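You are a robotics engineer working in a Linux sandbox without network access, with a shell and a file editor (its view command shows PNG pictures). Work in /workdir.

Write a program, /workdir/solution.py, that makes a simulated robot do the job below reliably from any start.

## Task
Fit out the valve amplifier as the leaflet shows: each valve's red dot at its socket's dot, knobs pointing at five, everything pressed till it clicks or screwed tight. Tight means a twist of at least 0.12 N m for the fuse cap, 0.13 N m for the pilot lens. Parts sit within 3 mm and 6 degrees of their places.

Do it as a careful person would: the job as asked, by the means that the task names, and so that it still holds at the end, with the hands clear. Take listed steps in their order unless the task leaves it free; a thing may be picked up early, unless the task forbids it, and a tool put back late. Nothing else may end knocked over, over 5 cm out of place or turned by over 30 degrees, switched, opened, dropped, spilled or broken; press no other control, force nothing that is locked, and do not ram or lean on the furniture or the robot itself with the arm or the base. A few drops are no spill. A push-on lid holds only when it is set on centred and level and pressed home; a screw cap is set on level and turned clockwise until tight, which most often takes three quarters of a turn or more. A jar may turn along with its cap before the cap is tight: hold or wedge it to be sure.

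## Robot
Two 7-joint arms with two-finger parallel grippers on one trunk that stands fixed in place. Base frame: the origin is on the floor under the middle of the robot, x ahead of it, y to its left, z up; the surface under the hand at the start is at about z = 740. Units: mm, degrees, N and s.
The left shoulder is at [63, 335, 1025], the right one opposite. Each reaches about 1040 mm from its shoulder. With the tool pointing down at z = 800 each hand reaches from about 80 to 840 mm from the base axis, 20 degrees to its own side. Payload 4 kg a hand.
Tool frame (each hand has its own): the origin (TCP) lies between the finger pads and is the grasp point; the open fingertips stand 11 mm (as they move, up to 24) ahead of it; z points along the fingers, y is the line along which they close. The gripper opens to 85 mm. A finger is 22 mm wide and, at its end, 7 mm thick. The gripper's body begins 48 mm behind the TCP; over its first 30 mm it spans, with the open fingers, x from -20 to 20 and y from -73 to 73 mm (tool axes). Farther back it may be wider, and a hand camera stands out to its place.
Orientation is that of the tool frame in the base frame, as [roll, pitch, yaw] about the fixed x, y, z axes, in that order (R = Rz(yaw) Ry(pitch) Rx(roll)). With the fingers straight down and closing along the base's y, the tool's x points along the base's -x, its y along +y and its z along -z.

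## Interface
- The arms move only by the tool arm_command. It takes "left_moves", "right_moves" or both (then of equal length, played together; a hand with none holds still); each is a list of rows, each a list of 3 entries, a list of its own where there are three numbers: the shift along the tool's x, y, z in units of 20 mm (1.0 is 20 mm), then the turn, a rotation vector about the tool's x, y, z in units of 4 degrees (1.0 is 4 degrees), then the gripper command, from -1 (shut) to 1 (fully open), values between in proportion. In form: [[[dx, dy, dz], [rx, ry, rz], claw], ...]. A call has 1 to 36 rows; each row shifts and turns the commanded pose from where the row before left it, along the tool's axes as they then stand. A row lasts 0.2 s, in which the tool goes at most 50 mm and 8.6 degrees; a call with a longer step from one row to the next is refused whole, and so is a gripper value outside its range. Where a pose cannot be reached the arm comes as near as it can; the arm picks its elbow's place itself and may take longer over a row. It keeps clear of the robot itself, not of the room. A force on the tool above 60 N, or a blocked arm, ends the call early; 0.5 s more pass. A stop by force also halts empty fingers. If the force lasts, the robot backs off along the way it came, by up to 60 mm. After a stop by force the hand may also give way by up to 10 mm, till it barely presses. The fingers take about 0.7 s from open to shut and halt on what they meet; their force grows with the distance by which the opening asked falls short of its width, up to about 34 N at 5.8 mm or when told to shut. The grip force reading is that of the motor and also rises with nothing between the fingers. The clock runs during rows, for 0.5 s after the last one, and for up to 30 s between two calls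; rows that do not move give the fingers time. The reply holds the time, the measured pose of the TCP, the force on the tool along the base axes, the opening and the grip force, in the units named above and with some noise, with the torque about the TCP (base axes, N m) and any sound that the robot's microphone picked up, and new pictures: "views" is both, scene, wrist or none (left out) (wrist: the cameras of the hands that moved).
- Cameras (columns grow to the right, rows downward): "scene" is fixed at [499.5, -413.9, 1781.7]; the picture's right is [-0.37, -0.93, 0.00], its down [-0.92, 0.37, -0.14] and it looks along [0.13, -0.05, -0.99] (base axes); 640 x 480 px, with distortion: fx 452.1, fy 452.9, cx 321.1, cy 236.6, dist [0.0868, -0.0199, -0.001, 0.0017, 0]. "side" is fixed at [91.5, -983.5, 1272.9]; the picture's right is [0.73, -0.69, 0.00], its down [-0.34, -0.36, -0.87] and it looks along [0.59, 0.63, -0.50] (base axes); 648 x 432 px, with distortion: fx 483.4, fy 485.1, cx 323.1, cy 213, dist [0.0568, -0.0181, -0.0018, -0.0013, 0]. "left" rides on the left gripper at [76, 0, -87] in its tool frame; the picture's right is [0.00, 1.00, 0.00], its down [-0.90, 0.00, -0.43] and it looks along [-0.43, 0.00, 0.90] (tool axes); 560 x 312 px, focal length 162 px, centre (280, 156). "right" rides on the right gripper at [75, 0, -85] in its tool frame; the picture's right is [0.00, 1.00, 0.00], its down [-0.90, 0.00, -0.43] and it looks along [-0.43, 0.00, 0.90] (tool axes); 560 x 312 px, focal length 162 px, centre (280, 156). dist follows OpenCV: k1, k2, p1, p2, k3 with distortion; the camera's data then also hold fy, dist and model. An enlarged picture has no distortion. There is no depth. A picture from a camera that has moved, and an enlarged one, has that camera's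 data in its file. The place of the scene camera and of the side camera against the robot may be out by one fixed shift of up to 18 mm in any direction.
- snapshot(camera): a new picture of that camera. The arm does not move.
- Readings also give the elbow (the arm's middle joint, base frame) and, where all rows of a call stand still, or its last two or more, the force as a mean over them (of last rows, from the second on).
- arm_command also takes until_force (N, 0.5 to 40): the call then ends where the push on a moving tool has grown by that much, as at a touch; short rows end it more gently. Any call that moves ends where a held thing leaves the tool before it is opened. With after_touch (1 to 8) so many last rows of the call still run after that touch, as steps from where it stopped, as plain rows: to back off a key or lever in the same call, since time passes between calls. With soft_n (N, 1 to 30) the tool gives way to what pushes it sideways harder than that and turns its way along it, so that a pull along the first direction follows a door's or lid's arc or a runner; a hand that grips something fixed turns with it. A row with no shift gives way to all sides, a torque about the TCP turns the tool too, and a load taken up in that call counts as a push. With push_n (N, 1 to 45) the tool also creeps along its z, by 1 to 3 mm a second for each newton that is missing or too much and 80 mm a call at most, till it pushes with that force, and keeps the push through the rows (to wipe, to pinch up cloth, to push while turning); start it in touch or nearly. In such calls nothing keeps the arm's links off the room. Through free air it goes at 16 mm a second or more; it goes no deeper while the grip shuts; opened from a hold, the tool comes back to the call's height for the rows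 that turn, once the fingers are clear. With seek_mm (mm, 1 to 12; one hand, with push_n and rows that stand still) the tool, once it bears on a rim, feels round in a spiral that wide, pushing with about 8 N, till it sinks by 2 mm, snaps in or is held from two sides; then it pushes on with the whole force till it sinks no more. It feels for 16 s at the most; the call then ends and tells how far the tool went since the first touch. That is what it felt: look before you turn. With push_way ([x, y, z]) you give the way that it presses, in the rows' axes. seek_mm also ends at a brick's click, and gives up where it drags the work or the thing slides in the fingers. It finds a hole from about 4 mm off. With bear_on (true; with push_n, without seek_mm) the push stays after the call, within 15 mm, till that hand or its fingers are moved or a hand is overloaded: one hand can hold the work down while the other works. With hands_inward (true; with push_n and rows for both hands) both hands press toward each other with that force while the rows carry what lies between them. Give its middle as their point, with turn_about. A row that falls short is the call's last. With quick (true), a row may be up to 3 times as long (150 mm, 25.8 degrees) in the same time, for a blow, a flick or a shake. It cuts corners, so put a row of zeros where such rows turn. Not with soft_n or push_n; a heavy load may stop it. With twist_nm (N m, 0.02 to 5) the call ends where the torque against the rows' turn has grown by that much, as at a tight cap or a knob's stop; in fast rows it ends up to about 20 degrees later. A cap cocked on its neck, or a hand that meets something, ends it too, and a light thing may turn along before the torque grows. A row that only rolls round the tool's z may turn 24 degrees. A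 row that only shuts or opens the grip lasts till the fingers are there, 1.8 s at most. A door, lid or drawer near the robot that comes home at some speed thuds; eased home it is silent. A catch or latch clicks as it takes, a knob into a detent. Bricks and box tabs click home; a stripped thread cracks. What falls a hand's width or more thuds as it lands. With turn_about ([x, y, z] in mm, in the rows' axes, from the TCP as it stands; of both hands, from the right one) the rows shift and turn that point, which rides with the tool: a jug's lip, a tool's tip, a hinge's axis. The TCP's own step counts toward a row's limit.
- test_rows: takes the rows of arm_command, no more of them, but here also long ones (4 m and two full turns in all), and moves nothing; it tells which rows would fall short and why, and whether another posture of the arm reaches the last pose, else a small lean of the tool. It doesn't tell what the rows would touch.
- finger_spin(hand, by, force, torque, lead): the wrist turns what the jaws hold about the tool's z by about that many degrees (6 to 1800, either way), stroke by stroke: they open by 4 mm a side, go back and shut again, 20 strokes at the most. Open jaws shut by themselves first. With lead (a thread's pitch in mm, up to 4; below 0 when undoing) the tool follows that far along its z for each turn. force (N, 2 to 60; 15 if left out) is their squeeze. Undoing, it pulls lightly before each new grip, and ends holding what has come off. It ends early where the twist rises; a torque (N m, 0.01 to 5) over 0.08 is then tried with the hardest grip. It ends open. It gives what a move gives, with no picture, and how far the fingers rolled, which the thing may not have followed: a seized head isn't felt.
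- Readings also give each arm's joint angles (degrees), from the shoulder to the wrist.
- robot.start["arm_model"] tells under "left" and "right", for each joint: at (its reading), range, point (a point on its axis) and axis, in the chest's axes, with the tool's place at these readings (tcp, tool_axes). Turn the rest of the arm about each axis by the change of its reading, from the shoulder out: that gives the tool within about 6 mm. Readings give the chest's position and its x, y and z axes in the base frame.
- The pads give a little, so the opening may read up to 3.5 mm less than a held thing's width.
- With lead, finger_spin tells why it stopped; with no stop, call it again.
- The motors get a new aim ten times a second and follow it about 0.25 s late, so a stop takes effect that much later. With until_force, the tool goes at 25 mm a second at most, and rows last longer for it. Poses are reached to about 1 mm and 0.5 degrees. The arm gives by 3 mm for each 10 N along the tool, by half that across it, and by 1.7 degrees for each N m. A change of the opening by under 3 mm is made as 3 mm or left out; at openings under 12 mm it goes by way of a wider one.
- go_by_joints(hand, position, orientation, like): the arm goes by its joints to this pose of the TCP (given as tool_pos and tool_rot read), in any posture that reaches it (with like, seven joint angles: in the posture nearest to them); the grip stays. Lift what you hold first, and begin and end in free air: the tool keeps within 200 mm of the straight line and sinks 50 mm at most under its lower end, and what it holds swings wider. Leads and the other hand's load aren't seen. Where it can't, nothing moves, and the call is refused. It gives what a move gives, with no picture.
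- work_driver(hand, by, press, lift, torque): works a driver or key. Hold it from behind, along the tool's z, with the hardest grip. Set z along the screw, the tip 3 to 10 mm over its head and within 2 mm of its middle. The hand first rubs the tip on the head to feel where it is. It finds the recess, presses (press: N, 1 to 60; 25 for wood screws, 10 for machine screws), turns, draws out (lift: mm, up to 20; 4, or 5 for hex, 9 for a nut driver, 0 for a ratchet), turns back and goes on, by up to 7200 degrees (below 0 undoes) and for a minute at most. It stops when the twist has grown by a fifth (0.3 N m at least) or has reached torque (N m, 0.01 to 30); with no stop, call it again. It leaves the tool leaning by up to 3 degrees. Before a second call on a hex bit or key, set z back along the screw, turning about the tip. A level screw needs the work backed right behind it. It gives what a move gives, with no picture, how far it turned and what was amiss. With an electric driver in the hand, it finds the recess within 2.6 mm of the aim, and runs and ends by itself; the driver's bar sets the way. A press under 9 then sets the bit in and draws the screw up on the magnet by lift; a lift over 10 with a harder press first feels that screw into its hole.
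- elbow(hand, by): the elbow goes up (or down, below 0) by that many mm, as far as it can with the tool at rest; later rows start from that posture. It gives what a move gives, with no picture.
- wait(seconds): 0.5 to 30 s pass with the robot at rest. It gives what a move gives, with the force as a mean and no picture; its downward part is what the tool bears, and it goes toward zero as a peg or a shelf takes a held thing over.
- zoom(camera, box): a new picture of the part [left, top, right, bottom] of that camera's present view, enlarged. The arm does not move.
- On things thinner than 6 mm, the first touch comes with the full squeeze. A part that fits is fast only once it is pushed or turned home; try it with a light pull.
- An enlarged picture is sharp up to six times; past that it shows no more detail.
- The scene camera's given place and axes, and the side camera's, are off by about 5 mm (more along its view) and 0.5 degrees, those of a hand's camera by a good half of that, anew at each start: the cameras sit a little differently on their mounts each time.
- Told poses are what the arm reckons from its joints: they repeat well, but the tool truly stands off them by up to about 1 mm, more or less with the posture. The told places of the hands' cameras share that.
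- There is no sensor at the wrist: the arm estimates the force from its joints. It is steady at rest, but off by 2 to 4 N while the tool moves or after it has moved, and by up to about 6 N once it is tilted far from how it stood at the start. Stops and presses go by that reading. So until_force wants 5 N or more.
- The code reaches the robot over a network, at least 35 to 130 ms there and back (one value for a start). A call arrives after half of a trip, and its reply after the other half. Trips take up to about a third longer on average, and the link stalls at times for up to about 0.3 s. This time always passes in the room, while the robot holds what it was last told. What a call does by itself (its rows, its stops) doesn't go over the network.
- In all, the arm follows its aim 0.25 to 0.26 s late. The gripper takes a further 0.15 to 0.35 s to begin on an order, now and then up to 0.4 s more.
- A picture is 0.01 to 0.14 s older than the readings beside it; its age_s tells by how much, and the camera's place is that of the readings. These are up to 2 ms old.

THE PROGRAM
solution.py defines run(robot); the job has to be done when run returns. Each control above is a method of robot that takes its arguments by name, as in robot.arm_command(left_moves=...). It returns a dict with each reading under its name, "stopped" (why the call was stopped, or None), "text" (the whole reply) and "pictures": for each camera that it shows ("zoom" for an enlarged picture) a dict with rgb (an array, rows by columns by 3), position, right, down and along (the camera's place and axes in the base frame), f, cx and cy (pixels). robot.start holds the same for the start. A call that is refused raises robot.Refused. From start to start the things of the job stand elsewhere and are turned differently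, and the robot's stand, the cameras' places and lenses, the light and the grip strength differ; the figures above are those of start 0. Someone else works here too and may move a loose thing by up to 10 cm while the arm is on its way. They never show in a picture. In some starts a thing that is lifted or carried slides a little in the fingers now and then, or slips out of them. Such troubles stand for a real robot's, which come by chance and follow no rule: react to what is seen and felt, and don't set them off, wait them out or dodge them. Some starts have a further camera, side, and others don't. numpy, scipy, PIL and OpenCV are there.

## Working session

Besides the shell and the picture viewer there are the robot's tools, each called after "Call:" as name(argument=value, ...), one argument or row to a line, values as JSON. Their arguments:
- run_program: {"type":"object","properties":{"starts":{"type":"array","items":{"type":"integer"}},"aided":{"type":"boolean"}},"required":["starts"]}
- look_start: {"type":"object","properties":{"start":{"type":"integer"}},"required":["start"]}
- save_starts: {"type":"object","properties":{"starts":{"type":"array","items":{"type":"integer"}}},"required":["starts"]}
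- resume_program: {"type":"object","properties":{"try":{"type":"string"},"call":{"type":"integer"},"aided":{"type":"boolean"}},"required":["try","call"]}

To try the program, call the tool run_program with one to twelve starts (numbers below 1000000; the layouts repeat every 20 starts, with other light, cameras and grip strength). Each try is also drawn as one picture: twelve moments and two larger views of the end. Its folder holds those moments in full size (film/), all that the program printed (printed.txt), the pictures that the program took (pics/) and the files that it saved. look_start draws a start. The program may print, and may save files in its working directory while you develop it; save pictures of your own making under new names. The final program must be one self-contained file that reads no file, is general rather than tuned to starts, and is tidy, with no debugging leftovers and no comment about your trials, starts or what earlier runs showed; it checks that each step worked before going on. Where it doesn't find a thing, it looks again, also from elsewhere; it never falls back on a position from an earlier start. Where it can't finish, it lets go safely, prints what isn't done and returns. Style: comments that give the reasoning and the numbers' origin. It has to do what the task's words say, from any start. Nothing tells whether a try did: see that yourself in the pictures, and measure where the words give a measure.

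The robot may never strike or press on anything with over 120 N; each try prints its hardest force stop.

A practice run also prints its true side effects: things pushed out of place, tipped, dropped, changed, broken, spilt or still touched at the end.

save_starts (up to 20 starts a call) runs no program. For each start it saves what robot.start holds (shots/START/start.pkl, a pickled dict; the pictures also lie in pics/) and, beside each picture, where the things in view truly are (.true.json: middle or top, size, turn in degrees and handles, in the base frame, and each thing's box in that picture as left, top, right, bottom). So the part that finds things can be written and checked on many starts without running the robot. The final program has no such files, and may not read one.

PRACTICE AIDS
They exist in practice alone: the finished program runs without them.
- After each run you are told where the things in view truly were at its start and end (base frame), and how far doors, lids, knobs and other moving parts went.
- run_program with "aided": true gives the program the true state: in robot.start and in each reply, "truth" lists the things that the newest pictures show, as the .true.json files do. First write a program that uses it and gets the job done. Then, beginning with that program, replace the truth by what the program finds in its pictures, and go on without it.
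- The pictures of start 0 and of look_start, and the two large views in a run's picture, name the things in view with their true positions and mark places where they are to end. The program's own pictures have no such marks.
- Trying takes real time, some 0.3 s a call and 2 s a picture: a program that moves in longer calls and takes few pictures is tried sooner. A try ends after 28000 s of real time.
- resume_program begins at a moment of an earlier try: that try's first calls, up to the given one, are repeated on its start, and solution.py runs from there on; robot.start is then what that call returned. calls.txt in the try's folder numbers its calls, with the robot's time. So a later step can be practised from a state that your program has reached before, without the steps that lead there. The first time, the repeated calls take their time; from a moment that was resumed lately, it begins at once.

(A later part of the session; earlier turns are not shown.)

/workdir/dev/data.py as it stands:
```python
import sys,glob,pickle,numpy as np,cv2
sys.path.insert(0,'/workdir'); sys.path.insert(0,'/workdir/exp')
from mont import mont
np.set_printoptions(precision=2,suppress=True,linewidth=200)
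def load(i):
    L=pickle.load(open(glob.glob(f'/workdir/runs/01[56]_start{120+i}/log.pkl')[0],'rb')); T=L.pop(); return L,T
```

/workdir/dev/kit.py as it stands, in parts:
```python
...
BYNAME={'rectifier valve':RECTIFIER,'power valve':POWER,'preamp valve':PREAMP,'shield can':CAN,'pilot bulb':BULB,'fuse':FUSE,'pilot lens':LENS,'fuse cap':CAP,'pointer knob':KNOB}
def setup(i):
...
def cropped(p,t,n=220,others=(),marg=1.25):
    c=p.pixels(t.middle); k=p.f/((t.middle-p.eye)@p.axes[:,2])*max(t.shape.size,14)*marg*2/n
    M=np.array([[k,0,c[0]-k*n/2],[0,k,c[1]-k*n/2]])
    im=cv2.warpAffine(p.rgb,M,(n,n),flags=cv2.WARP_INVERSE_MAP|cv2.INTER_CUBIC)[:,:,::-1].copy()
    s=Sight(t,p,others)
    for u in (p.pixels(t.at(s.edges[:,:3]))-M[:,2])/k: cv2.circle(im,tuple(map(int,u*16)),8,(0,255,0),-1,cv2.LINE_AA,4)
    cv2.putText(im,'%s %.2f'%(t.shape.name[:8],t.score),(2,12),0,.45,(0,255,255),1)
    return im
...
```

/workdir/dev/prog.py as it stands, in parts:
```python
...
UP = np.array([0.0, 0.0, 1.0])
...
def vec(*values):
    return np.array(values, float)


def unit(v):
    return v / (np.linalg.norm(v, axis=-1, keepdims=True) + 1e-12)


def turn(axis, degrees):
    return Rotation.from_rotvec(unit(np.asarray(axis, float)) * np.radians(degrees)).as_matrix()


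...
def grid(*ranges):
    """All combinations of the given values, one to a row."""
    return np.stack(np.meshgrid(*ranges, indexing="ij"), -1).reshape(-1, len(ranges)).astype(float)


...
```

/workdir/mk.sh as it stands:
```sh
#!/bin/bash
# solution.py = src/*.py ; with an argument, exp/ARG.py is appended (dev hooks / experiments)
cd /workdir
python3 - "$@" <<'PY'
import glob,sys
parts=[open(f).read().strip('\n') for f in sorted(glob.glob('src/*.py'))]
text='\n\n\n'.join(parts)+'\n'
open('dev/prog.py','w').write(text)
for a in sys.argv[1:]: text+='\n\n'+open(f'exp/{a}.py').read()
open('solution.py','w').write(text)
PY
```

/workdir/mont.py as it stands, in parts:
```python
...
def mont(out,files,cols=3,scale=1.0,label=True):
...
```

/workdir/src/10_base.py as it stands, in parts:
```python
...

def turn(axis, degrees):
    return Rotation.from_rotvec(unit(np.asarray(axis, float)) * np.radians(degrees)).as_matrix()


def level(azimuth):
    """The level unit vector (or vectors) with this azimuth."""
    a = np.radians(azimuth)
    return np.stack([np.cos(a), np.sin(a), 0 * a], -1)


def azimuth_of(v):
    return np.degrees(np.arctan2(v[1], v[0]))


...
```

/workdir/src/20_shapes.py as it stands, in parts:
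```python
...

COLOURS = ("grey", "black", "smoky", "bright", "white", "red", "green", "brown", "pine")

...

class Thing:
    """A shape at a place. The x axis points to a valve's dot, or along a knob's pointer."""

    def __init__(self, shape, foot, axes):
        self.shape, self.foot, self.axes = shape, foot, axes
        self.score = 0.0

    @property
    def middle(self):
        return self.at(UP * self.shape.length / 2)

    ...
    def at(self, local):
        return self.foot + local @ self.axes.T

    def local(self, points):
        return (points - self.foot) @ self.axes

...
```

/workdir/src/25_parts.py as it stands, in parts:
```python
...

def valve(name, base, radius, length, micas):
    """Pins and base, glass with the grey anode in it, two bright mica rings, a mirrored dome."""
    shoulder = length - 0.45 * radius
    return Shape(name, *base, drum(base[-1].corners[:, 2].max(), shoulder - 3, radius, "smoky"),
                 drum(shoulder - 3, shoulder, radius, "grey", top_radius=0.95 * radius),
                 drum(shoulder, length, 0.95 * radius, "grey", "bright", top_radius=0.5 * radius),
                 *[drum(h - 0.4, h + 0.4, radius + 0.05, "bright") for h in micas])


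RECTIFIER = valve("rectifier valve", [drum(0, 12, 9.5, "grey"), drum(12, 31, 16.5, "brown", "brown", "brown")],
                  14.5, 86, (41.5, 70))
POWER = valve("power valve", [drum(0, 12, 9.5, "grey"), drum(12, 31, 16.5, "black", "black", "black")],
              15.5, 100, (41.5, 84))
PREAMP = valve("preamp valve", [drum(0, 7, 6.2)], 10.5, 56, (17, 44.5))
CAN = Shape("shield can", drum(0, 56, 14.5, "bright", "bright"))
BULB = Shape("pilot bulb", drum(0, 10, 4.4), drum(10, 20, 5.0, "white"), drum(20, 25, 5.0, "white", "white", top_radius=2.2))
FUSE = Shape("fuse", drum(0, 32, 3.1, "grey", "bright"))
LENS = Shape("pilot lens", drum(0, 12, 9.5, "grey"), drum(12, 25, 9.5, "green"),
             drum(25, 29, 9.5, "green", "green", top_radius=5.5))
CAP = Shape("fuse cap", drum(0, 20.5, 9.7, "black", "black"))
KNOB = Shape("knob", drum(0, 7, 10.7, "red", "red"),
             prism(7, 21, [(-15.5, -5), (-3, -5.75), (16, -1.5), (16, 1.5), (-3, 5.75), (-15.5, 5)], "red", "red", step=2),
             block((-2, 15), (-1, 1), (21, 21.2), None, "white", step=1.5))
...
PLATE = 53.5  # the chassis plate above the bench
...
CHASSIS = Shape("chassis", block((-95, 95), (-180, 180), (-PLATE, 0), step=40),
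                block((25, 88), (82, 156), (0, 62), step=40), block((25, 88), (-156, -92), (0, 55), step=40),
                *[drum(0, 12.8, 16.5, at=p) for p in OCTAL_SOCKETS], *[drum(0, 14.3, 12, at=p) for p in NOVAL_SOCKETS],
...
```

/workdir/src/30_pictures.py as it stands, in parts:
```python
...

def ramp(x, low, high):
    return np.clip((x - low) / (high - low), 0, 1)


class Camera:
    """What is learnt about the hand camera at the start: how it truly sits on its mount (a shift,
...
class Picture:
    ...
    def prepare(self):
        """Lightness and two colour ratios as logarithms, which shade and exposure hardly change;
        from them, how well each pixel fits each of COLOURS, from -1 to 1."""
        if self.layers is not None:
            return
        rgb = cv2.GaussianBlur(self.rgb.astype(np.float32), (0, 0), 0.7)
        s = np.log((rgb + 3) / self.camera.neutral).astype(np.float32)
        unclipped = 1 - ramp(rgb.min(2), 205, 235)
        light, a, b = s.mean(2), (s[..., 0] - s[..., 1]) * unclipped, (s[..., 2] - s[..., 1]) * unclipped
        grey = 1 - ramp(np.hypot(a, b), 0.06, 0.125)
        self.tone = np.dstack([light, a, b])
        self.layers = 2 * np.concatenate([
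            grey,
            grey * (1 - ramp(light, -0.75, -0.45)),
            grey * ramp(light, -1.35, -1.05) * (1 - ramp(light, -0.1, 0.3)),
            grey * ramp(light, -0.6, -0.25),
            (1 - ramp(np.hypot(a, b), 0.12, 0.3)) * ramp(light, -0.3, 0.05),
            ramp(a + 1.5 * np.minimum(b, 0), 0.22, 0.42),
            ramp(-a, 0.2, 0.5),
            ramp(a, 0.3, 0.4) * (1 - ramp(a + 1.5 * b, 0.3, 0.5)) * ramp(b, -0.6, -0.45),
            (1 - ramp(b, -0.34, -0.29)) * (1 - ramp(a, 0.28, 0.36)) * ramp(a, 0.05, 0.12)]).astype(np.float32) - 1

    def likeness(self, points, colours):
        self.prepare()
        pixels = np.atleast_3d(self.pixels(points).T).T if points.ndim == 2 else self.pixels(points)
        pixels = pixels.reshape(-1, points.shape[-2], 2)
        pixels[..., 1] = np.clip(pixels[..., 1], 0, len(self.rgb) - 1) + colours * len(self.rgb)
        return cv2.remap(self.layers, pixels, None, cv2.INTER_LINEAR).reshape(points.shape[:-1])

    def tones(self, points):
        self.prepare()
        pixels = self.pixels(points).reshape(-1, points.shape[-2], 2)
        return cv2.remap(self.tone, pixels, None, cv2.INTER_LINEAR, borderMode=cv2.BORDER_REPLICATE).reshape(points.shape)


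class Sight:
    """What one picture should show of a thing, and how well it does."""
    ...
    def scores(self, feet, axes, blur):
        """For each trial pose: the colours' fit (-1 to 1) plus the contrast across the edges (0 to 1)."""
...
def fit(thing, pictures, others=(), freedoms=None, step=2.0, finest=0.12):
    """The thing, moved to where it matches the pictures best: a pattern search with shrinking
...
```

View /workdir/v/a.png

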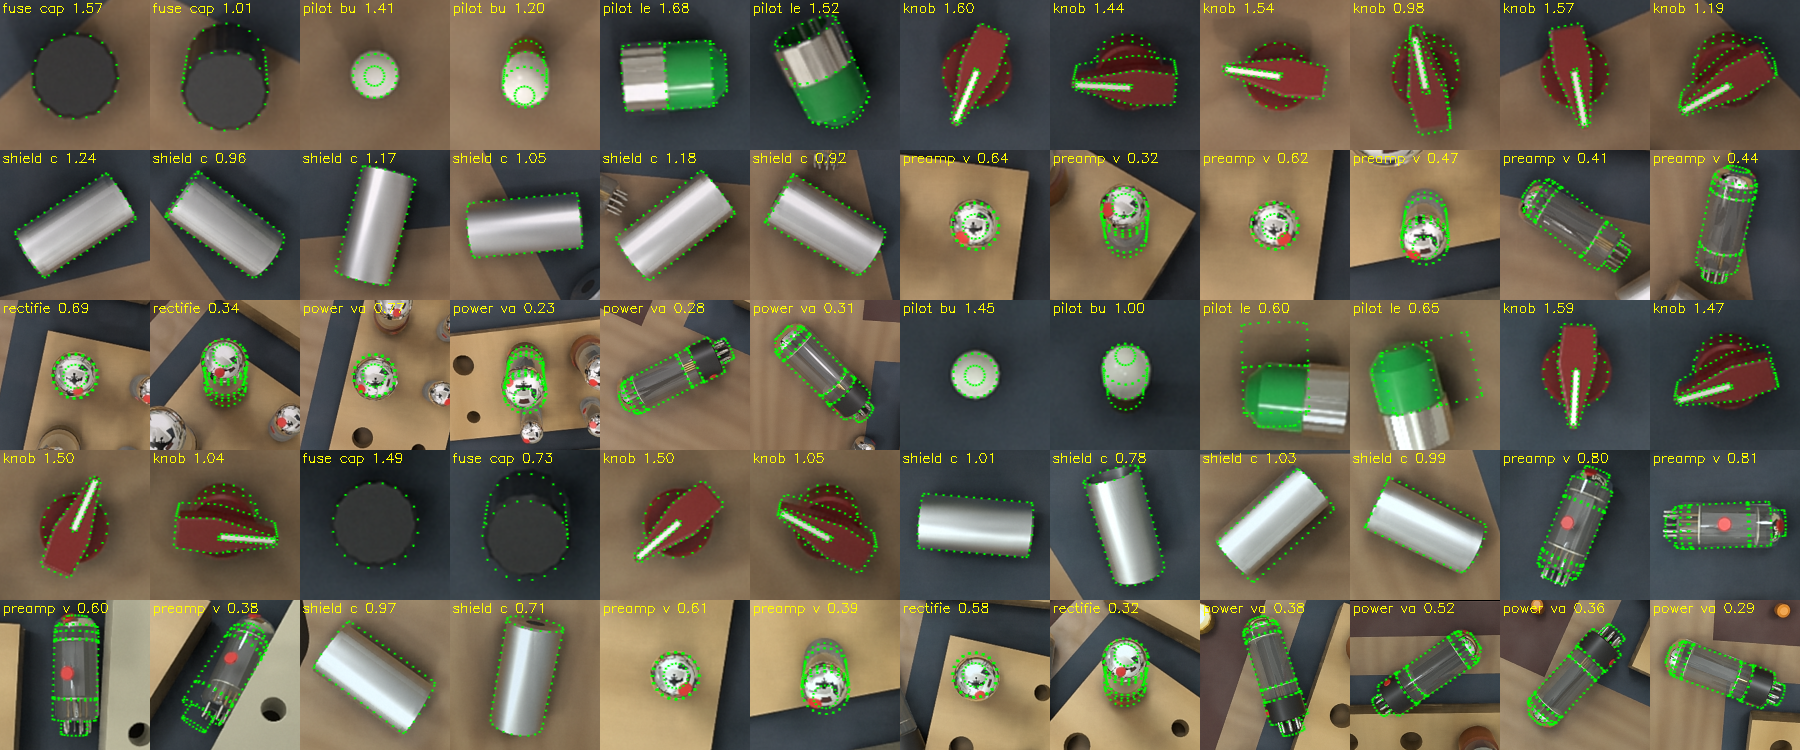

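```bash
cd /workdir/dev; cat >> kit.py <<'EOF'
DROOP={RECTIFIER:3.5,POWER:2,PREAMP:1}
def lying0(sh,xy,az,z=740):
    R=turn(UP,az)@turn([0,1,0],90+DROOP.get(sh,0)); return Thing(sh,vec(*xy,z+sh.radius-(0.5 if sh in(POWER,RECTIFIER) else 0))-R[:,2]*sh.length/2,R)
def from_truth(t,p,bench):
    sh=BYNAME[t['name']]; c=vec(*t['centre'])+[-.5,-.7,0]
    if t['tilt']>45: H=[lying0(sh,c[:2],a,bench) for a in ((t['yaw']+90,t['yaw']-90) if 'valve' in sh.name else range(0,360,15))]
    else: H=[Thing(sh,vec(*c[:2],t['foot_top_z'][0]-740+bench+(1 if 'valve' in sh.name else 0)),turn(UP,t['yaw']+(90 if sh is KNOB else -90)))]
    H=sorted(H,key=lambda h:-Sight(h,p,()).scores(h.foot[None],h.axes[None],1.5)[0])[:2]
    return max([fit(h,[p],step=1) for h in H],key=lambda f:f.score)
EOF
cat > t3.py <<'EOF'
from kit import *
acc={}
for i in range(20):
    P,T,ch=setup(i); bench=ch.foot[2]-PLATE
    for k,p in enumerate(P):
        if not p.tag.startswith('close') or p.thing['name'] not in BYNAME or not ('valve' in p.tag or 'can' in p.tag): continue
        f=from_truth(p.thing,p,bench)
        if f.score<0.1: continue
        # mean picture in the part's frame
        eye=f.local(p.eye); L=f.shape.length; R=f.shape.radius
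        if f.standing and p.tag[5]=='0':
            g=grid(np.arange(-R-4,R+4,.25),np.arange(-R-4,R+4,.25)); n=int(np.sqrt(len(g))); pts=np.c_[g,np.full(len(g),L-3)].reshape(n,n,3); key=(f.shape.name,'top')
        elif not f.standing and p.tag[5]=='0':
            side=unit(np.cross(UP,eye)); fr=np.cross(side,UP); hs=np.arange(-4,L+4,.25); ys=np.arange(-R-4,R+4,.25)
            pts=hs[None,:,None]*UP+ys[:,None,None]*side+np.sqrt(np.maximum((R-1)**2-ys**2,0))[:,None,None]*fr; key=(f.shape.name,'lying')
        else: continue
        W=f.at(pts); acc.setdefault(key,[]).append(np.dstack([p.tones(W)]+[p.likeness(W,np.full(W.shape[1],c)) for c in range(5)]))
ims=[]
for key in sorted(acc):
    M=np.array(acc[key]); m=np.median(M,0); mm=M.mean(0); print(key,len(M))
    row=[np.clip(m[...,0]*110+170,0,255)]+[(mm[...,3+c]+1)*127.5 for c in range(5)]
    im=np.concatenate([cv2.copyMakeBorder(r.astype(np.uint8),2,2,2,2,0,value=255) for r in row],1 if key[1]=='top' else 1)
    im=cv2.resize(im,None,fx=.68,fy=.68,interpolation=cv2.INTER_AREA)
    ims.append(cv2.copyMakeBorder(im,0,0,0,1800-im.shape[1],0))
    if key[1]=='lying':
        n=m.shape[0]//2; print(' l along',' '.join('%d:%.1f'%(h,m[n-12:n+12,int((h+4)*4),0].mean()) for h in range(0,int(m.shape[1]/4-8),4)))
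        j=int(m.shape[1]*.62); print(' across l',m[n::6,j,0],'grey',mm[n::6,j,3])
cv2.imwrite('../v/a.png',np.concatenate(ims))
EOF
python3 t3.py
```

```text
('power valve', 'lying') 28
 l along 0:-0.5 4:-0.8 8:-0.9 12:-1.2 16:-0.9 20:-0.9 24:-0.9 28:-0.9 32:-0.7 36:-0.5 40:-0.2 44:-0.6 48:-0.5 52:-0.5 56:-0.5 60:-0.5 64:-0.5 68:-0.5 72:-0.5 76:-0.5 80:-0.5 84:-0.6 88:-0.5 92:0.1 96:-0.4
 across l [-0.5  -0.49 -0.48 -0.46 -0.5  -0.5  -0.51 -0.54 -0.57 -0.6  -0.6  -0.62 -0.6  -0.57] grey [ 0.92  0.98  0.96  0.97  0.98  0.76  0.38 -0.13 -0.7  -0.85 -0.7  -0.86 -0.93 -0.93]
('power valve', 'top') 11
('preamp valve', 'lying') 27
 l along 0:-1.2 4:-0.7 8:-0.5 12:-0.4 16:-0.4 20:-0.5 24:-0.5 28:-0.6 32:-0.6 36:-0.5 40:-0.5 44:-0.3 48:-0.7 52:-0.0
 across l [-0.49 -0.5  -0.46 -0.59 -0.67 -0.74 -0.8  -1.02 -1.37 -1.16] grey [ 1.    1.    0.99  0.95  0.8   0.45  0.09 -0.03 -0.76 -0.85]
('preamp valve', 'top') 28
('rectifier valve', 'lying') 10
 l along 0:-1.0 4:-0.5 8:-0.7 12:-0.9 16:-0.4 20:-0.4 24:-0.4 28:-0.4 32:-0.6 36:-0.4 40:-0.2 44:-0.5 48:-0.4 52:-0.4 56:-0.4 60:-0.4 64:-0.4 68:-0.4 72:-0.6 76:-0.5 80:-0.3 84:-1.1
 across l [-0.41 -0.45 -0.4  -0.43 -0.43 -0.42 -0.57 -0.62 -0.66 -0.67 -0.76 -0.9  -1.02 -1.  ] grey [ 1.    1.    1.    1.    1.    0.91  0.58  0.04 -0.37 -0.79 -0.74 -0.75 -0.76 -0.64]
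('rectifier valve', 'top') 9
('shield can', 'lying') 60
 l along 0:-0.4 4:0.1 8:0.1 12:0.1 16:0.1 20:0.1 24:0.1 28:0.1 32:0.1 36:0.1 40:0.1 44:0.1 48:0.2 52:0.2
 across l [ 0.09  0.14  0.17  0.17  0.13  0.01 -0.14 -0.31 -0.56 -0.68 -1.14 -1.12 -1.02] grey [ 1.    1.    1.    1.    1.    0.98  0.89  0.51 -0.1  -0.27 -0.85 -0.98 -0.98]
```

View /workdir/v/a.png

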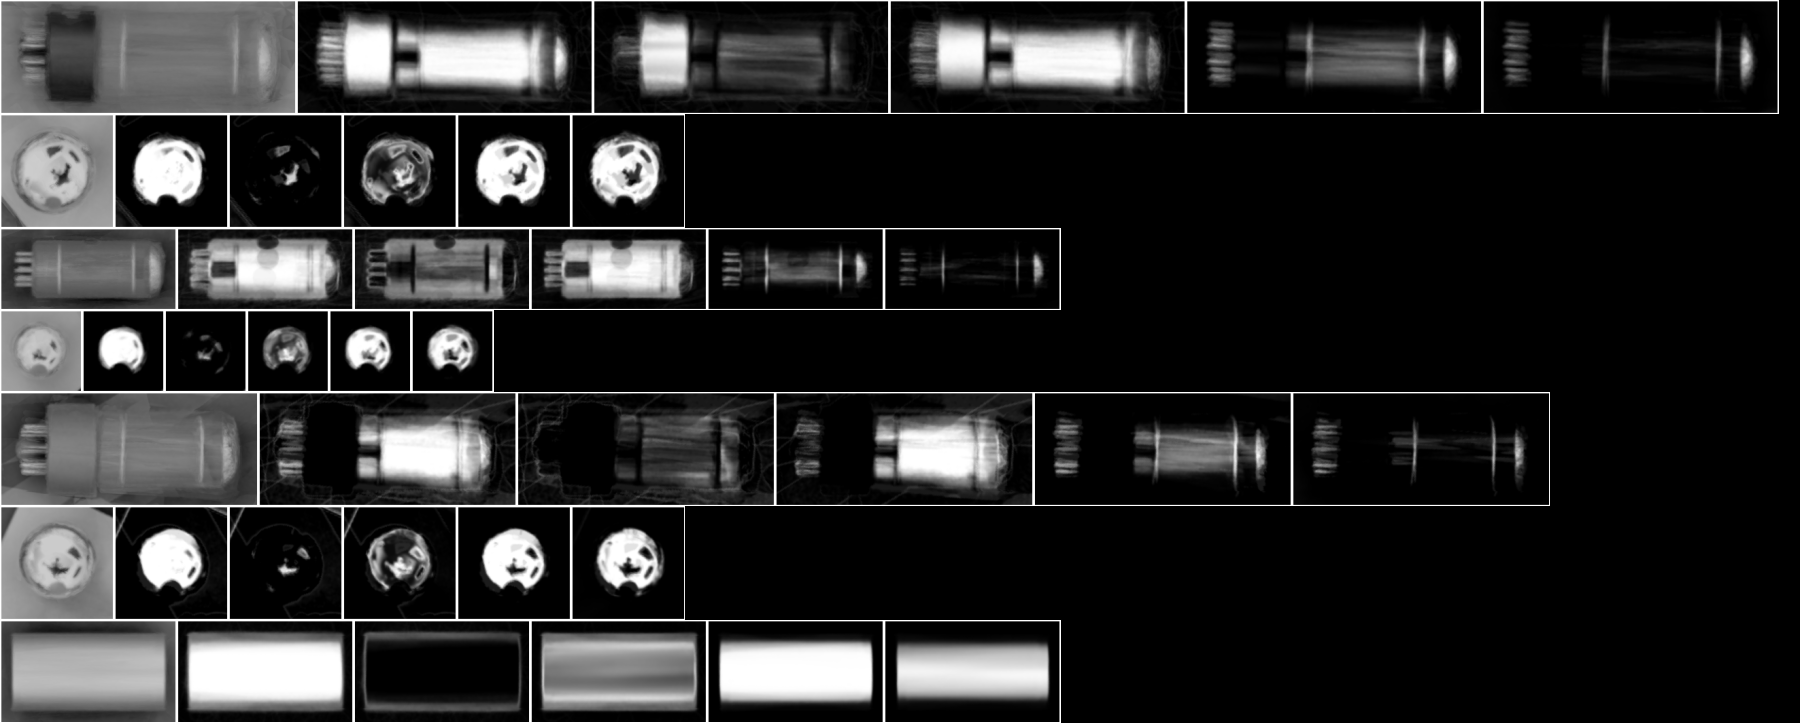

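```bash
cd /workdir; python3 - <<'EOF'
s=open('src/20_shapes.py').read()
a=s.index('COLOURS ='); b=s.index('class Thing:')
new='''COLOURS = ("grey", "smoky", "bright", "black", "white", "red", "green", "brown", "pine")
SHINY = COLOURS[:3]  # seen at a slant, these only mirror or let through what is around them


def spread(length, step):
    """Fractions at the middles of equal pieces of about `step`."""
    n = max(1, round(length / step))
    return (np.arange(n) + 0.5) / n


class Solid:
    """A convex stack of polygons, with sample points on its skin and its edges. The colours are
    those of the bottom, of each band and of the top; None where the look can't be foretold."""

    def __init__(self, rings, colours, step, clear=False):
        self.corners, self.colours, self.clear = np.concatenate(rings), colours, clear
        n = len(rings[0])
        lid = unit(rings[-1].mean(0) - rings[0].mean(0))
        # The bottom and the top are bands that shrink to a point.
        rings = [0 * rings[0] + rings[0].mean(0), *rings, 0 * rings[-1] + rings[-1].mean(0)]
        normals, offsets, skin, edges = [], [], [], []
        for band, (low, high) in enumerate(zip(rings, rings[1:])):
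            low2, high2 = np.roll(low, -1, 0), np.roll(high, -1, 0)
            cap = band in (0, len(colours) - 1)
            normals.append(np.tile(lid if band else -lid, (n, 1)) if cap else unit(np.cross(high2 - low, high - low2)))
            offsets.append(np.sum(normals[-1] * low, 1))
            rise = spread(np.linalg.norm(high - low, axis=1).mean(), step)[:, None]
            for i in range(n):
                face, up = band * n + i, high[i] - low[i]
                across = spread(max(np.linalg.norm(low2[i] - low[i]), np.linalg.norm(high2[i] - high[i])), step)
                da, db = (low2[i] - low[i]) / len(across), (high2[i] - high[i]) / len(across)
                for s in across * len(across):
                    a, b = low[i] + s * da, high[i] + s * db
                    area = np.linalg.norm(np.cross(da + rise * (db - da), b - a), axis=1) / len(rise)
                    skin.append(np.c_[a + rise * (b - a), area, 0 * area + face, 0 * area + band])
                    edges += [[*a, *da, face, face - n]] if band else []
                edges += [] if cap else [[*(low[i] + t * up), *up / len(rise), face, band * n + (i - 1) % n] for t in rise]
        self.normals, self.offsets = np.concatenate(normals), np.concatenate(offsets)
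        self.skin, self.edges = np.concatenate(skin), np.array(edges)
        self.faces = self.edges[:, 6:].astype(int)
        self.sharp = np.prod(self.normals[self.faces], 1).sum(1) < 0.8
        self.planes = np.c_[self.normals, self.offsets][n - 1:1 - n]

    def crossing(self, points, ways):
        """Where the lines point + t * way enter and leave; they miss where that is out of order."""
        slope = ways @ self.planes[:, :3].T
        t = (self.planes[:, 3] - points @ self.planes[:, :3].T) / np.where(np.abs(slope) < 1e-9, 1e-9, slope)
        return np.where(slope <= -1e-9, t, -1e9).max(1), np.where(slope > -1e-9, t, 1e9).min(1)


def lathe(outline, colours, at=(0, 0), clear=False):
    """A round solid from (height, radius) pairs."""
    rings = [level(np.arange(20) * 18.0) * radius + [*at, height] for height, radius in outline]
    return Solid(rings, colours, np.clip(outline[0][1] / 3.5, 1.5, 8), clear)


def drum(low, high, radius, side=None, top=None, bottom=None, **how):
    return lathe([(low, radius), (high, radius)], (bottom, side, top), **how)


def prism(polygon, zs, side=None, top=None, step=8.0):
    return Solid([np.c_[polygon, [z] * len(polygon)] for z in zs], (None, side, top), step)


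def block(xs, ys, zs, side=None, top=None, step=8.0):
    (x0, x1), (y0, y1) = sorted(xs), sorted(ys)
    return prism([(x0, y0), (x1, y0), (x1, y1), (x0, y1)], zs, side, top, step)


class Shape:
    """Solids in a frame of their own: the origin is the middle of the foot, z the upright axis."""

    def __init__(self, name, *solids):
        self.name, self.solids = name, solids
        corners = np.concatenate([s.corners for s in solids])
        self.length = corners[:, 2].max()
        self.radius = np.linalg.norm(corners[:, :2], axis=1).max()
        self.size = np.linalg.norm(corners - UP * self.length / 2, axis=1).max()
        self.hull = np.concatenate([s.edges[:, :3] for s in solids] + [s.skin[:, :3] for s in solids])

    def hides(self, points, eye, own=False):
        ways = unit(eye - points)
        hidden = np.zeros(len(points), bool)
        for solid in self.solids:
            if not (own and solid.clear):
                enter, leave = solid.crossing(points, ways)
                hidden |= (leave > np.maximum(enter, 0) + 1.5) & (enter < np.linalg.norm(eye - points, axis=1))
        return hidden

    def seen_from(self, eye):
        """The skin (point, colour, weight) and the edges (point, way across, weight) in sight. A
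        band weighs as the root of its apparent area, so that small marks have a say too."""
        skin, edges = [np.zeros((0, 5))], []
        for solid in self.solids:
            slant = np.sum(solid.normals[solid.skin[:, 4].astype(int)] * unit(eye - solid.skin[:, :3]), 1)
            for band, colour in enumerate(solid.colours):
                area = solid.skin[:, 3] * slant * (ramp(slant, 0.45, 0.8) if colour in SHINY else 1)
                chosen = np.flatnonzero((solid.skin[:, 5] == band) & (area > 0)) if colour else []
                if len(chosen):
                    chosen = chosen[~self.hides(solid.skin[chosen, :3], eye, True)]
                    weight = area[chosen] / np.sqrt(area[chosen].sum() + 20)
                    skin.append(np.c_[solid.skin[chosen, :3], np.full(len(chosen), COLOURS.index(colour)), weight])
            one, other = (solid.normals @ eye > solid.offsets)[solid.faces].T
            shown = solid.edges[(one != other) | (one & solid.sharp & (not solid.clear))]
            across = np.cross(shown[:, 3:6], unit(eye - shown[:, :3]))
            edges.append(np.c_[shown[:, :3], unit(across), np.linalg.norm(across, axis=1)])
        edges = np.concatenate(edges)
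        return np.concatenate(skin), edges[~self.hides(edges[:, :3], eye, True)]


'''
open('src/20_shapes.py','w').write(s[:a]+new+s[b:])
s=open('src/25_parts.py').read()
a=s.index('def valve'); b=s.index('RACK =')
new='''def valve(name, base, radius, length, micas):
    """Pins and base, clear glass with the grey anode between two bright mica discs, a mirrored dome."""
    shoulder = length - 0.55 * radius
    dome = [(shoulder + 0.55 * radius * np.sin(a), radius * np.cos(a)) for a in (0, 0.45, 0.9, 1.35)]
    return Shape(name, *base, drum(base[-1].corners[:, 2].max(), shoulder, radius, clear=True),
                 drum(*micas, 0.68 * radius, "smoky"), *[drum(h - 0.4, h + 0.4, radius - 2.2) for h in micas],
                 lathe(dome, (None, None, "grey", "bright", "grey")))


RECTIFIER = valve("rectifier valve", [drum(0, 12, 9.5), drum(12, 31, 16.5, "brown")], 14.5, 86, (41.5, 70.5))
POWER = valve("power valve", [drum(0, 12, 9.5), drum(12, 31, 16.5, "black")], 15.5, 100, (41.5, 83.5))
PREAMP = valve("preamp valve", [drum(0, 7, 6.2)], 10.5, 56, (16.8, 44.3))
CAN = Shape("shield can", drum(0, 56, 14.5, "bright", "bright"))
BULB = Shape("pilot bulb", drum(0, 10, 4.4),
             lathe([(10, 4.4), (15, 5.2), (20, 4.8), (23.5, 3.2), (25, 1)], (None, *["white"] * 5)))
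FUSE = Shape("fuse", drum(0, 32, 3.1, "grey", "bright"))
LENS = Shape("pilot lens", drum(0, 12, 9.5, "grey"), lathe([(12, 9.5), (25, 9.5), (29, 5.5)], (None, *["green"] * 3)))
CAP = Shape("fuse cap", drum(0, 20.5, 9.7, "black", "black"))
KNOB = Shape("knob", drum(0, 7, 10.7, "red", "red"),
             prism([(-15.5, -5), (-3, -5.75), (16, -1.5), (16, 1.5), (-3, 5.75), (-15.5, 5)], (7, 21), "red", "red", 2),
             block((-2, 15), (-1, 1), (21, 21.2), None, "white", 1.5))
'''
s=s[:a]+new+s[b:]
s=s.replace('''block((25, 88), (82, 156), (0, 62), step=40), block((25, 88), (-156, -92), (0, 55), step=40),''','''block((27, 88), (82, 154), (0, 62), step=40), block((30, 88), (-154, -92), (0, 56), step=40),''')
open('src/25_parts.py','w').write(s)
s=open('src/30_pictures.py').read()
s=s.replace('''def ramp(x, low, high):
    return np.clip((x - low) / (high - low), 0, 1)


''','')
a=s.index('        self.layers = 2 *'); b=s.index('    def likeness')
s=s[:a]+'''        red = ramp(a + 1.5 * np.minimum(b, 0), 0.22, 0.42)  # a valve's dot speaks neither for it nor against
        self.layers = 2 * np.concatenate([
            grey + red / 2,
            grey * ramp(light, -1.35, -1.05) * (1 - ramp(light, -0.1, 0.3)) + red / 2,
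            grey * ramp(light, -0.6, -0.25) + red / 2,
            grey * (1 - ramp(light, -0.75, -0.45)),
            (1 - ramp(np.hypot(a, b), 0.12, 0.3)) * ramp(light, -0.3, 0.05),
            red,
            ramp(-a, 0.2, 0.5),
            ramp(a, 0.3, 0.4) * (1 - ramp(a + 1.5 * b, 0.3, 0.5)) * ramp(b, -0.6, -0.45),
            (1 - ramp(b, -0.34, -0.29)) * (1 - ramp(a, 0.28, 0.36)) * ramp(a, 0.05, 0.12)]).astype(np.float32) - 1

'''+s[b:]
s=s.replace('''        pixels = np.atleast_3d(self.pixels(points).T).T if points.ndim == 2 else self.pixels(points)
        pixels = pixels.reshape(-1, points.shape[-2], 2)
''','''        pixels = self.pixels(points).reshape(-1, points.shape[-2], 2)
''')
open('src/30_pictures.py','w').write(s)
s=open('src/10_base.py').read()
s=s.replace('def turn(axis','''def ramp(x, low, high):
    return np.clip((x - low) / (high - low), 0, 1)


def turn(axis''')
open('src/10_base.py','w').write(s)
EOF
./mk.sh; cd dev; cat > t2.py <<'EOF'
from kit import *
t0=time.time(); ims=[]; acc={}
for i in range(20):
    P,T,ch=setup(i); bench=ch.foot[2]-PLATE
    for k,p in enumerate(P):
        if not p.tag.startswith('close0') or p.thing['name'] not in BYNAME: continue
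        t=p.thing; c=vec(*t['centre'])
        f=from_truth(t,p,bench); g=fit(f,[P[k+1]],[ch]); fl=0
        if not f.standing: fl=fit(lying0(f.shape,f.middle[:2],azimuth_of(-f.axes[:,2]),bench),[p]).score
        acc.setdefault((f.shape.name,f.standing),[]).append([f.score,g.score,f.score-fl,*(f.middle-c)[:2],*(g.middle-f.middle)[:2]])
        if i in (0,7) and 'valve' in f.shape.name or (i==0 and f.shape in(CAN,FUSE,BULB)): ims+=[cropped(p,f,180),cropped(P[k+1],g,180)]
for k in sorted(acc):
    M=np.array(acc[k]); print(k,len(M),'med',np.median(M,0),'p10',np.percentile(M[:,:3],10,0),'min',M[:,:3].min(0),'mad',1.48*np.median(np.abs(M-np.median(M,0)),0)[3:])
mont('../v/a.png',ims,10); print(time.time()-t0)
EOF
python3 t2.py
```

```text
('fuse cap', np.True_) 14 med [ 1.54  0.82  1.54 -0.06  0.11  0.31 -0.06] p10 [1.41 0.76 1.41] min [1.39 0.75 1.39] mad [0.93 0.74 0.65 0.28]
('knob', np.True_) 60 med [ 1.57  1.35  1.57  0.25  0.17 -0.12 -0.12] p10 [1.51 1.   1.51] min [1.48 0.94 1.48] mad [0.74 0.93 0.55 0.74]
('pilot bulb', np.True_) 20 med [ 1.59  1.34  1.59  0.06  0.24 -0.44 -0.5 ] p10 [1.26 0.98 1.26] min [1.17 0.4  1.17] mad [0.37 0.74 0.37 0.18]
('pilot lens', np.False_) 20 med [ 0.7   0.96  0.01 -0.87 -1.01 -0.25  0.  ] p10 [ 0.62  0.31 -1.04] min [ 0.54 -0.96 -1.13] mad [3.88 2.22 1.76 0.92]
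('power valve', np.False_) 28 med [ 0.96  0.94  0.71 -0.19 -0.64  0.06 -0.19] p10 [0.86 0.8  0.55] min [0.75 0.67 0.4 ] mad [0.65 1.02 0.92 1.2 ]
('power valve', np.True_) 12 med [ 1.37  0.71  1.37 -0.5   0.18  0.69  1.62] p10 [1.32 0.7  1.32] min [-0.63 -0.59 -0.63] mad [0.74 0.55 0.65 0.55]
('preamp valve', np.False_) 32 med [ 1.3   1.18  0.07  0.    0.05  0.   -0.25] p10 [1.14 1.02 0.03] min [1.02 0.86 0.01] mad [0.83 0.93 0.74 0.93]
('preamp valve', np.True_) 28 med [ 0.99  0.96  0.99 -0.62  0.24  0.69  1.06] p10 [0.96 0.9  0.96] min [0.92 0.83 0.92] mad [0.93 0.65 1.11 1.57]
('rectifier valve', np.False_) 11 med [ 1.16  1.16  1.48 -0.38  0.43 -0.5  -0.75] p10 [0.93 1.01 0.93] min [-0.3  -0.07  0.1 ] mad [1.85 1.29 1.48 1.29]
('rectifier valve', np.True_) 9 med [ 1.23  1.01  1.23 -0.12 -0.32 -0.12 -0.12] p10 [1.18 0.96 1.18] min [1.16 0.95 1.16] mad [0.37 0.74 0.74 0.93]
('shield can', np.False_) 60 med [ 1.39  1.36 -0.   -0.12  0.11  0.19  0.13] p10 [ 1.23  1.24 -0.  ] min [ 1.13  1.02 -0.13] mad [0.74 0.65 0.46 0.55]
55.90887427330017
```

View /workdir/v/a.png

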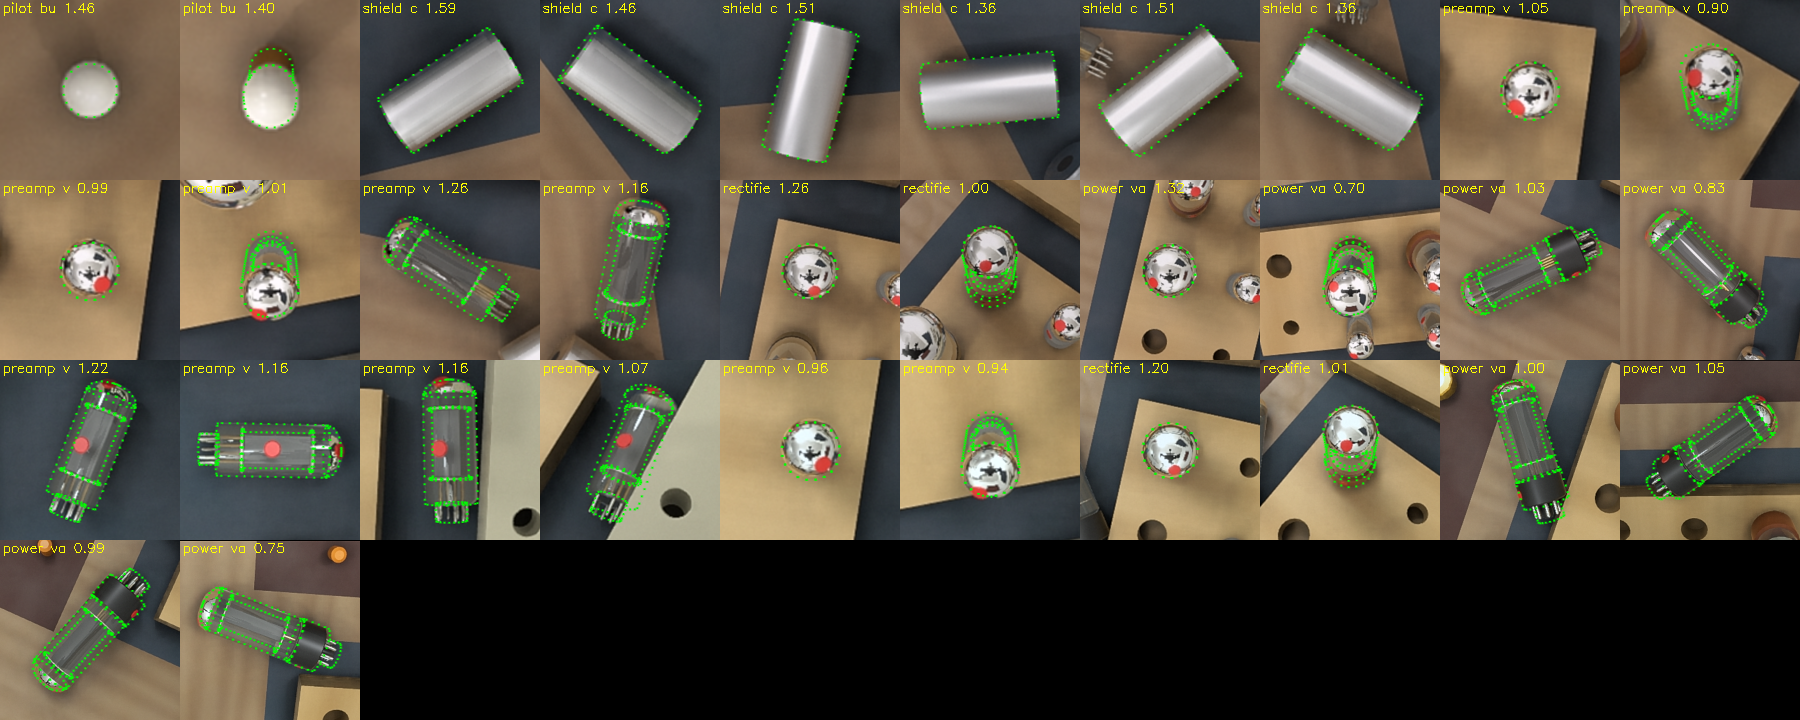

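```bash
cd /workdir; python3 - <<'EOF'
import pickle,numpy as np
s=pickle.load(open('shots/0/start.pkl','rb')); print([k for k in s]); print(s['arm_model']['right']); print(s['text'][-900:])
EOF
grep -h -o "heard[^]]*" -r runs/*/log.txt runs/*/printed.txt | cut -c1-110 | sort | uniq -c | sort -rn | head -12; grep -h -i "spin\|seek" -r runs/013*/log.txt runs/014*/log.txt runs/006*/printed.txt 2>/dev/null | cut -c1-520 | head -12; ls runs
```

```text
['stopped', 'text', 'clock', 'left_tool_pos', 'left_tool_rot', 'left_force', 'left_wrist_torque', 'left_width', 'left_finger_force', 'left_joint angles', 'left_elbow', 'right_tool_pos', 'right_tool_rot', 'right_force', 'right_wrist_torque', 'right_width', 'right_finger_force', 'right_joint angles', 'right_elbow', 'chest position', 'chest axes', 'pictures', 'arm_model']
{'at': [-9.25, 11.42, 30.32, 91.77, -5.85, 78.41, -139.75], 'range': [[-175.0, 175.0], [-126.0, 126.0], [-175.0, 175.0], [2.0, 145.0], [-175.0, 175.0], [-117.0, 117.0], [-175.0, 175.0]], 'point': [[60.0, -330.0, -128.4], [59.1, -335.3, 0.0], [99.2, -348.3, 206.2], [144.4, -350.1, 411.8], [304.2, -477.1, 369.2], [383.5, -544.0, 347.9], [383.6, -543.9, 180.5]], 'axis': [[0.0, 0.0, 1.0], [0.1608, 0.987, 0.0], [-0.1955, 0.0318, -0.9802], [0.6272, 0.7724, -0.1], [-0.7475, 0.633, 0.2011], [0.6462, 0.7631, -0.0001], [0.0001, 0.0, 1.0]], 'slides': [False, False, False, False, False, False, False], 'tcp': [383.5, -543.9, 38.4], 'tool_axes': [[-1.0, 0.0002, 0.0001], [0.0002, 1.0, 0.0], [-0.0001, 0.0, -1.0]]}
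clock: 0.0
left_tool_pos: [543.5, -0.8, 1084.9]
left_tool_rot: [-180.0, -0.1, -179.9]
left_force: [0.0, 0.0, 0.0]
left_wrist_torque: [0.0, 0.0, 0.0]
left_width: 85.1
left_finger_force: 0.0
left_joint angles: [32.2, 41.2, -6.0, 39.3, 3.9, 99.6, 143.8]
left_elbow: [297.2, 187.0, 1341.9]
right_tool_pos: [383.8, -543.6, 1063.1]
right_tool_rot: [180.0, 0.0, 180.0]
right_force: [0.0, 0.0, 0.0]
right_wrist_torque: [0.0, 0.0, 0.0]
right_width: 85.1
right_finger_force: 0.0
right_joint angles: [-9.3, 11.4, 30.3, 91.8, -5.9, 78.4, -139.8]
right_elbow: [144.0, -350.1, 1437.0]
chest position: [-0.1, -0.2, 1024.9]
chest axes: [[1.0, 0.0004, 0.0], [-0.0004, 1.0, 0.0], [0.0, 0.0, 1.0]]
      8 heard: snap'
spin t174.0 p [ 729.5 -390.6  830.5] z [ 0.   -0.01 -1.  ] F [ 1.3  1.7 -0.3] T [-0.56  0.05  0.02] w 19.6 33.7 it has come off its thread and is still held ['fingers rolled: 31.0', 'strokes: 1', 'stopped: it has come off its thread and is still held']
spin t239.3 p [ 728.1 -389.6  829.8] z [ 0.01 -0.02 -1.  ] F [ 0.4  1.4 -0.5] T [-0.44  0.06  0.15] w 30.4 0.1 the twist at the wrist rose to the torque asked for ['fingers rolled: 688.0', 'strokes: 7', 'stopped: the twist at the wrist rose to the torque asked for']
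spin t251.0 p [ 728.3 -389.8  829.8] z [ 0.01 -0.01 -1.  ] F [-0.2  1.2 -0.2] T [-0.36 -0.25 -0.01] w 29.6 0.1 the twist at the wrist rose to the torque asked for ['fingers rolled: 2.0', 'strokes: 2', 'stopped: the twist at the wrist rose to the torque asked for']
002_start0
003_start0
004_start0
005_start0
006_start0
007_start0
008_start0
009_start0
010_start0
011_start0
012_start0
013_start0
014_start100
014_start101
015_start120
015_start121
015_start122
015_start123
015_start124
015_start125
015_start126
015_start127
015_start128
015_start129
016_start130
016_start131
016_start132
016_start133
016_start134
016_start135
016_start136
016_start137
016_start138
016_start139
```

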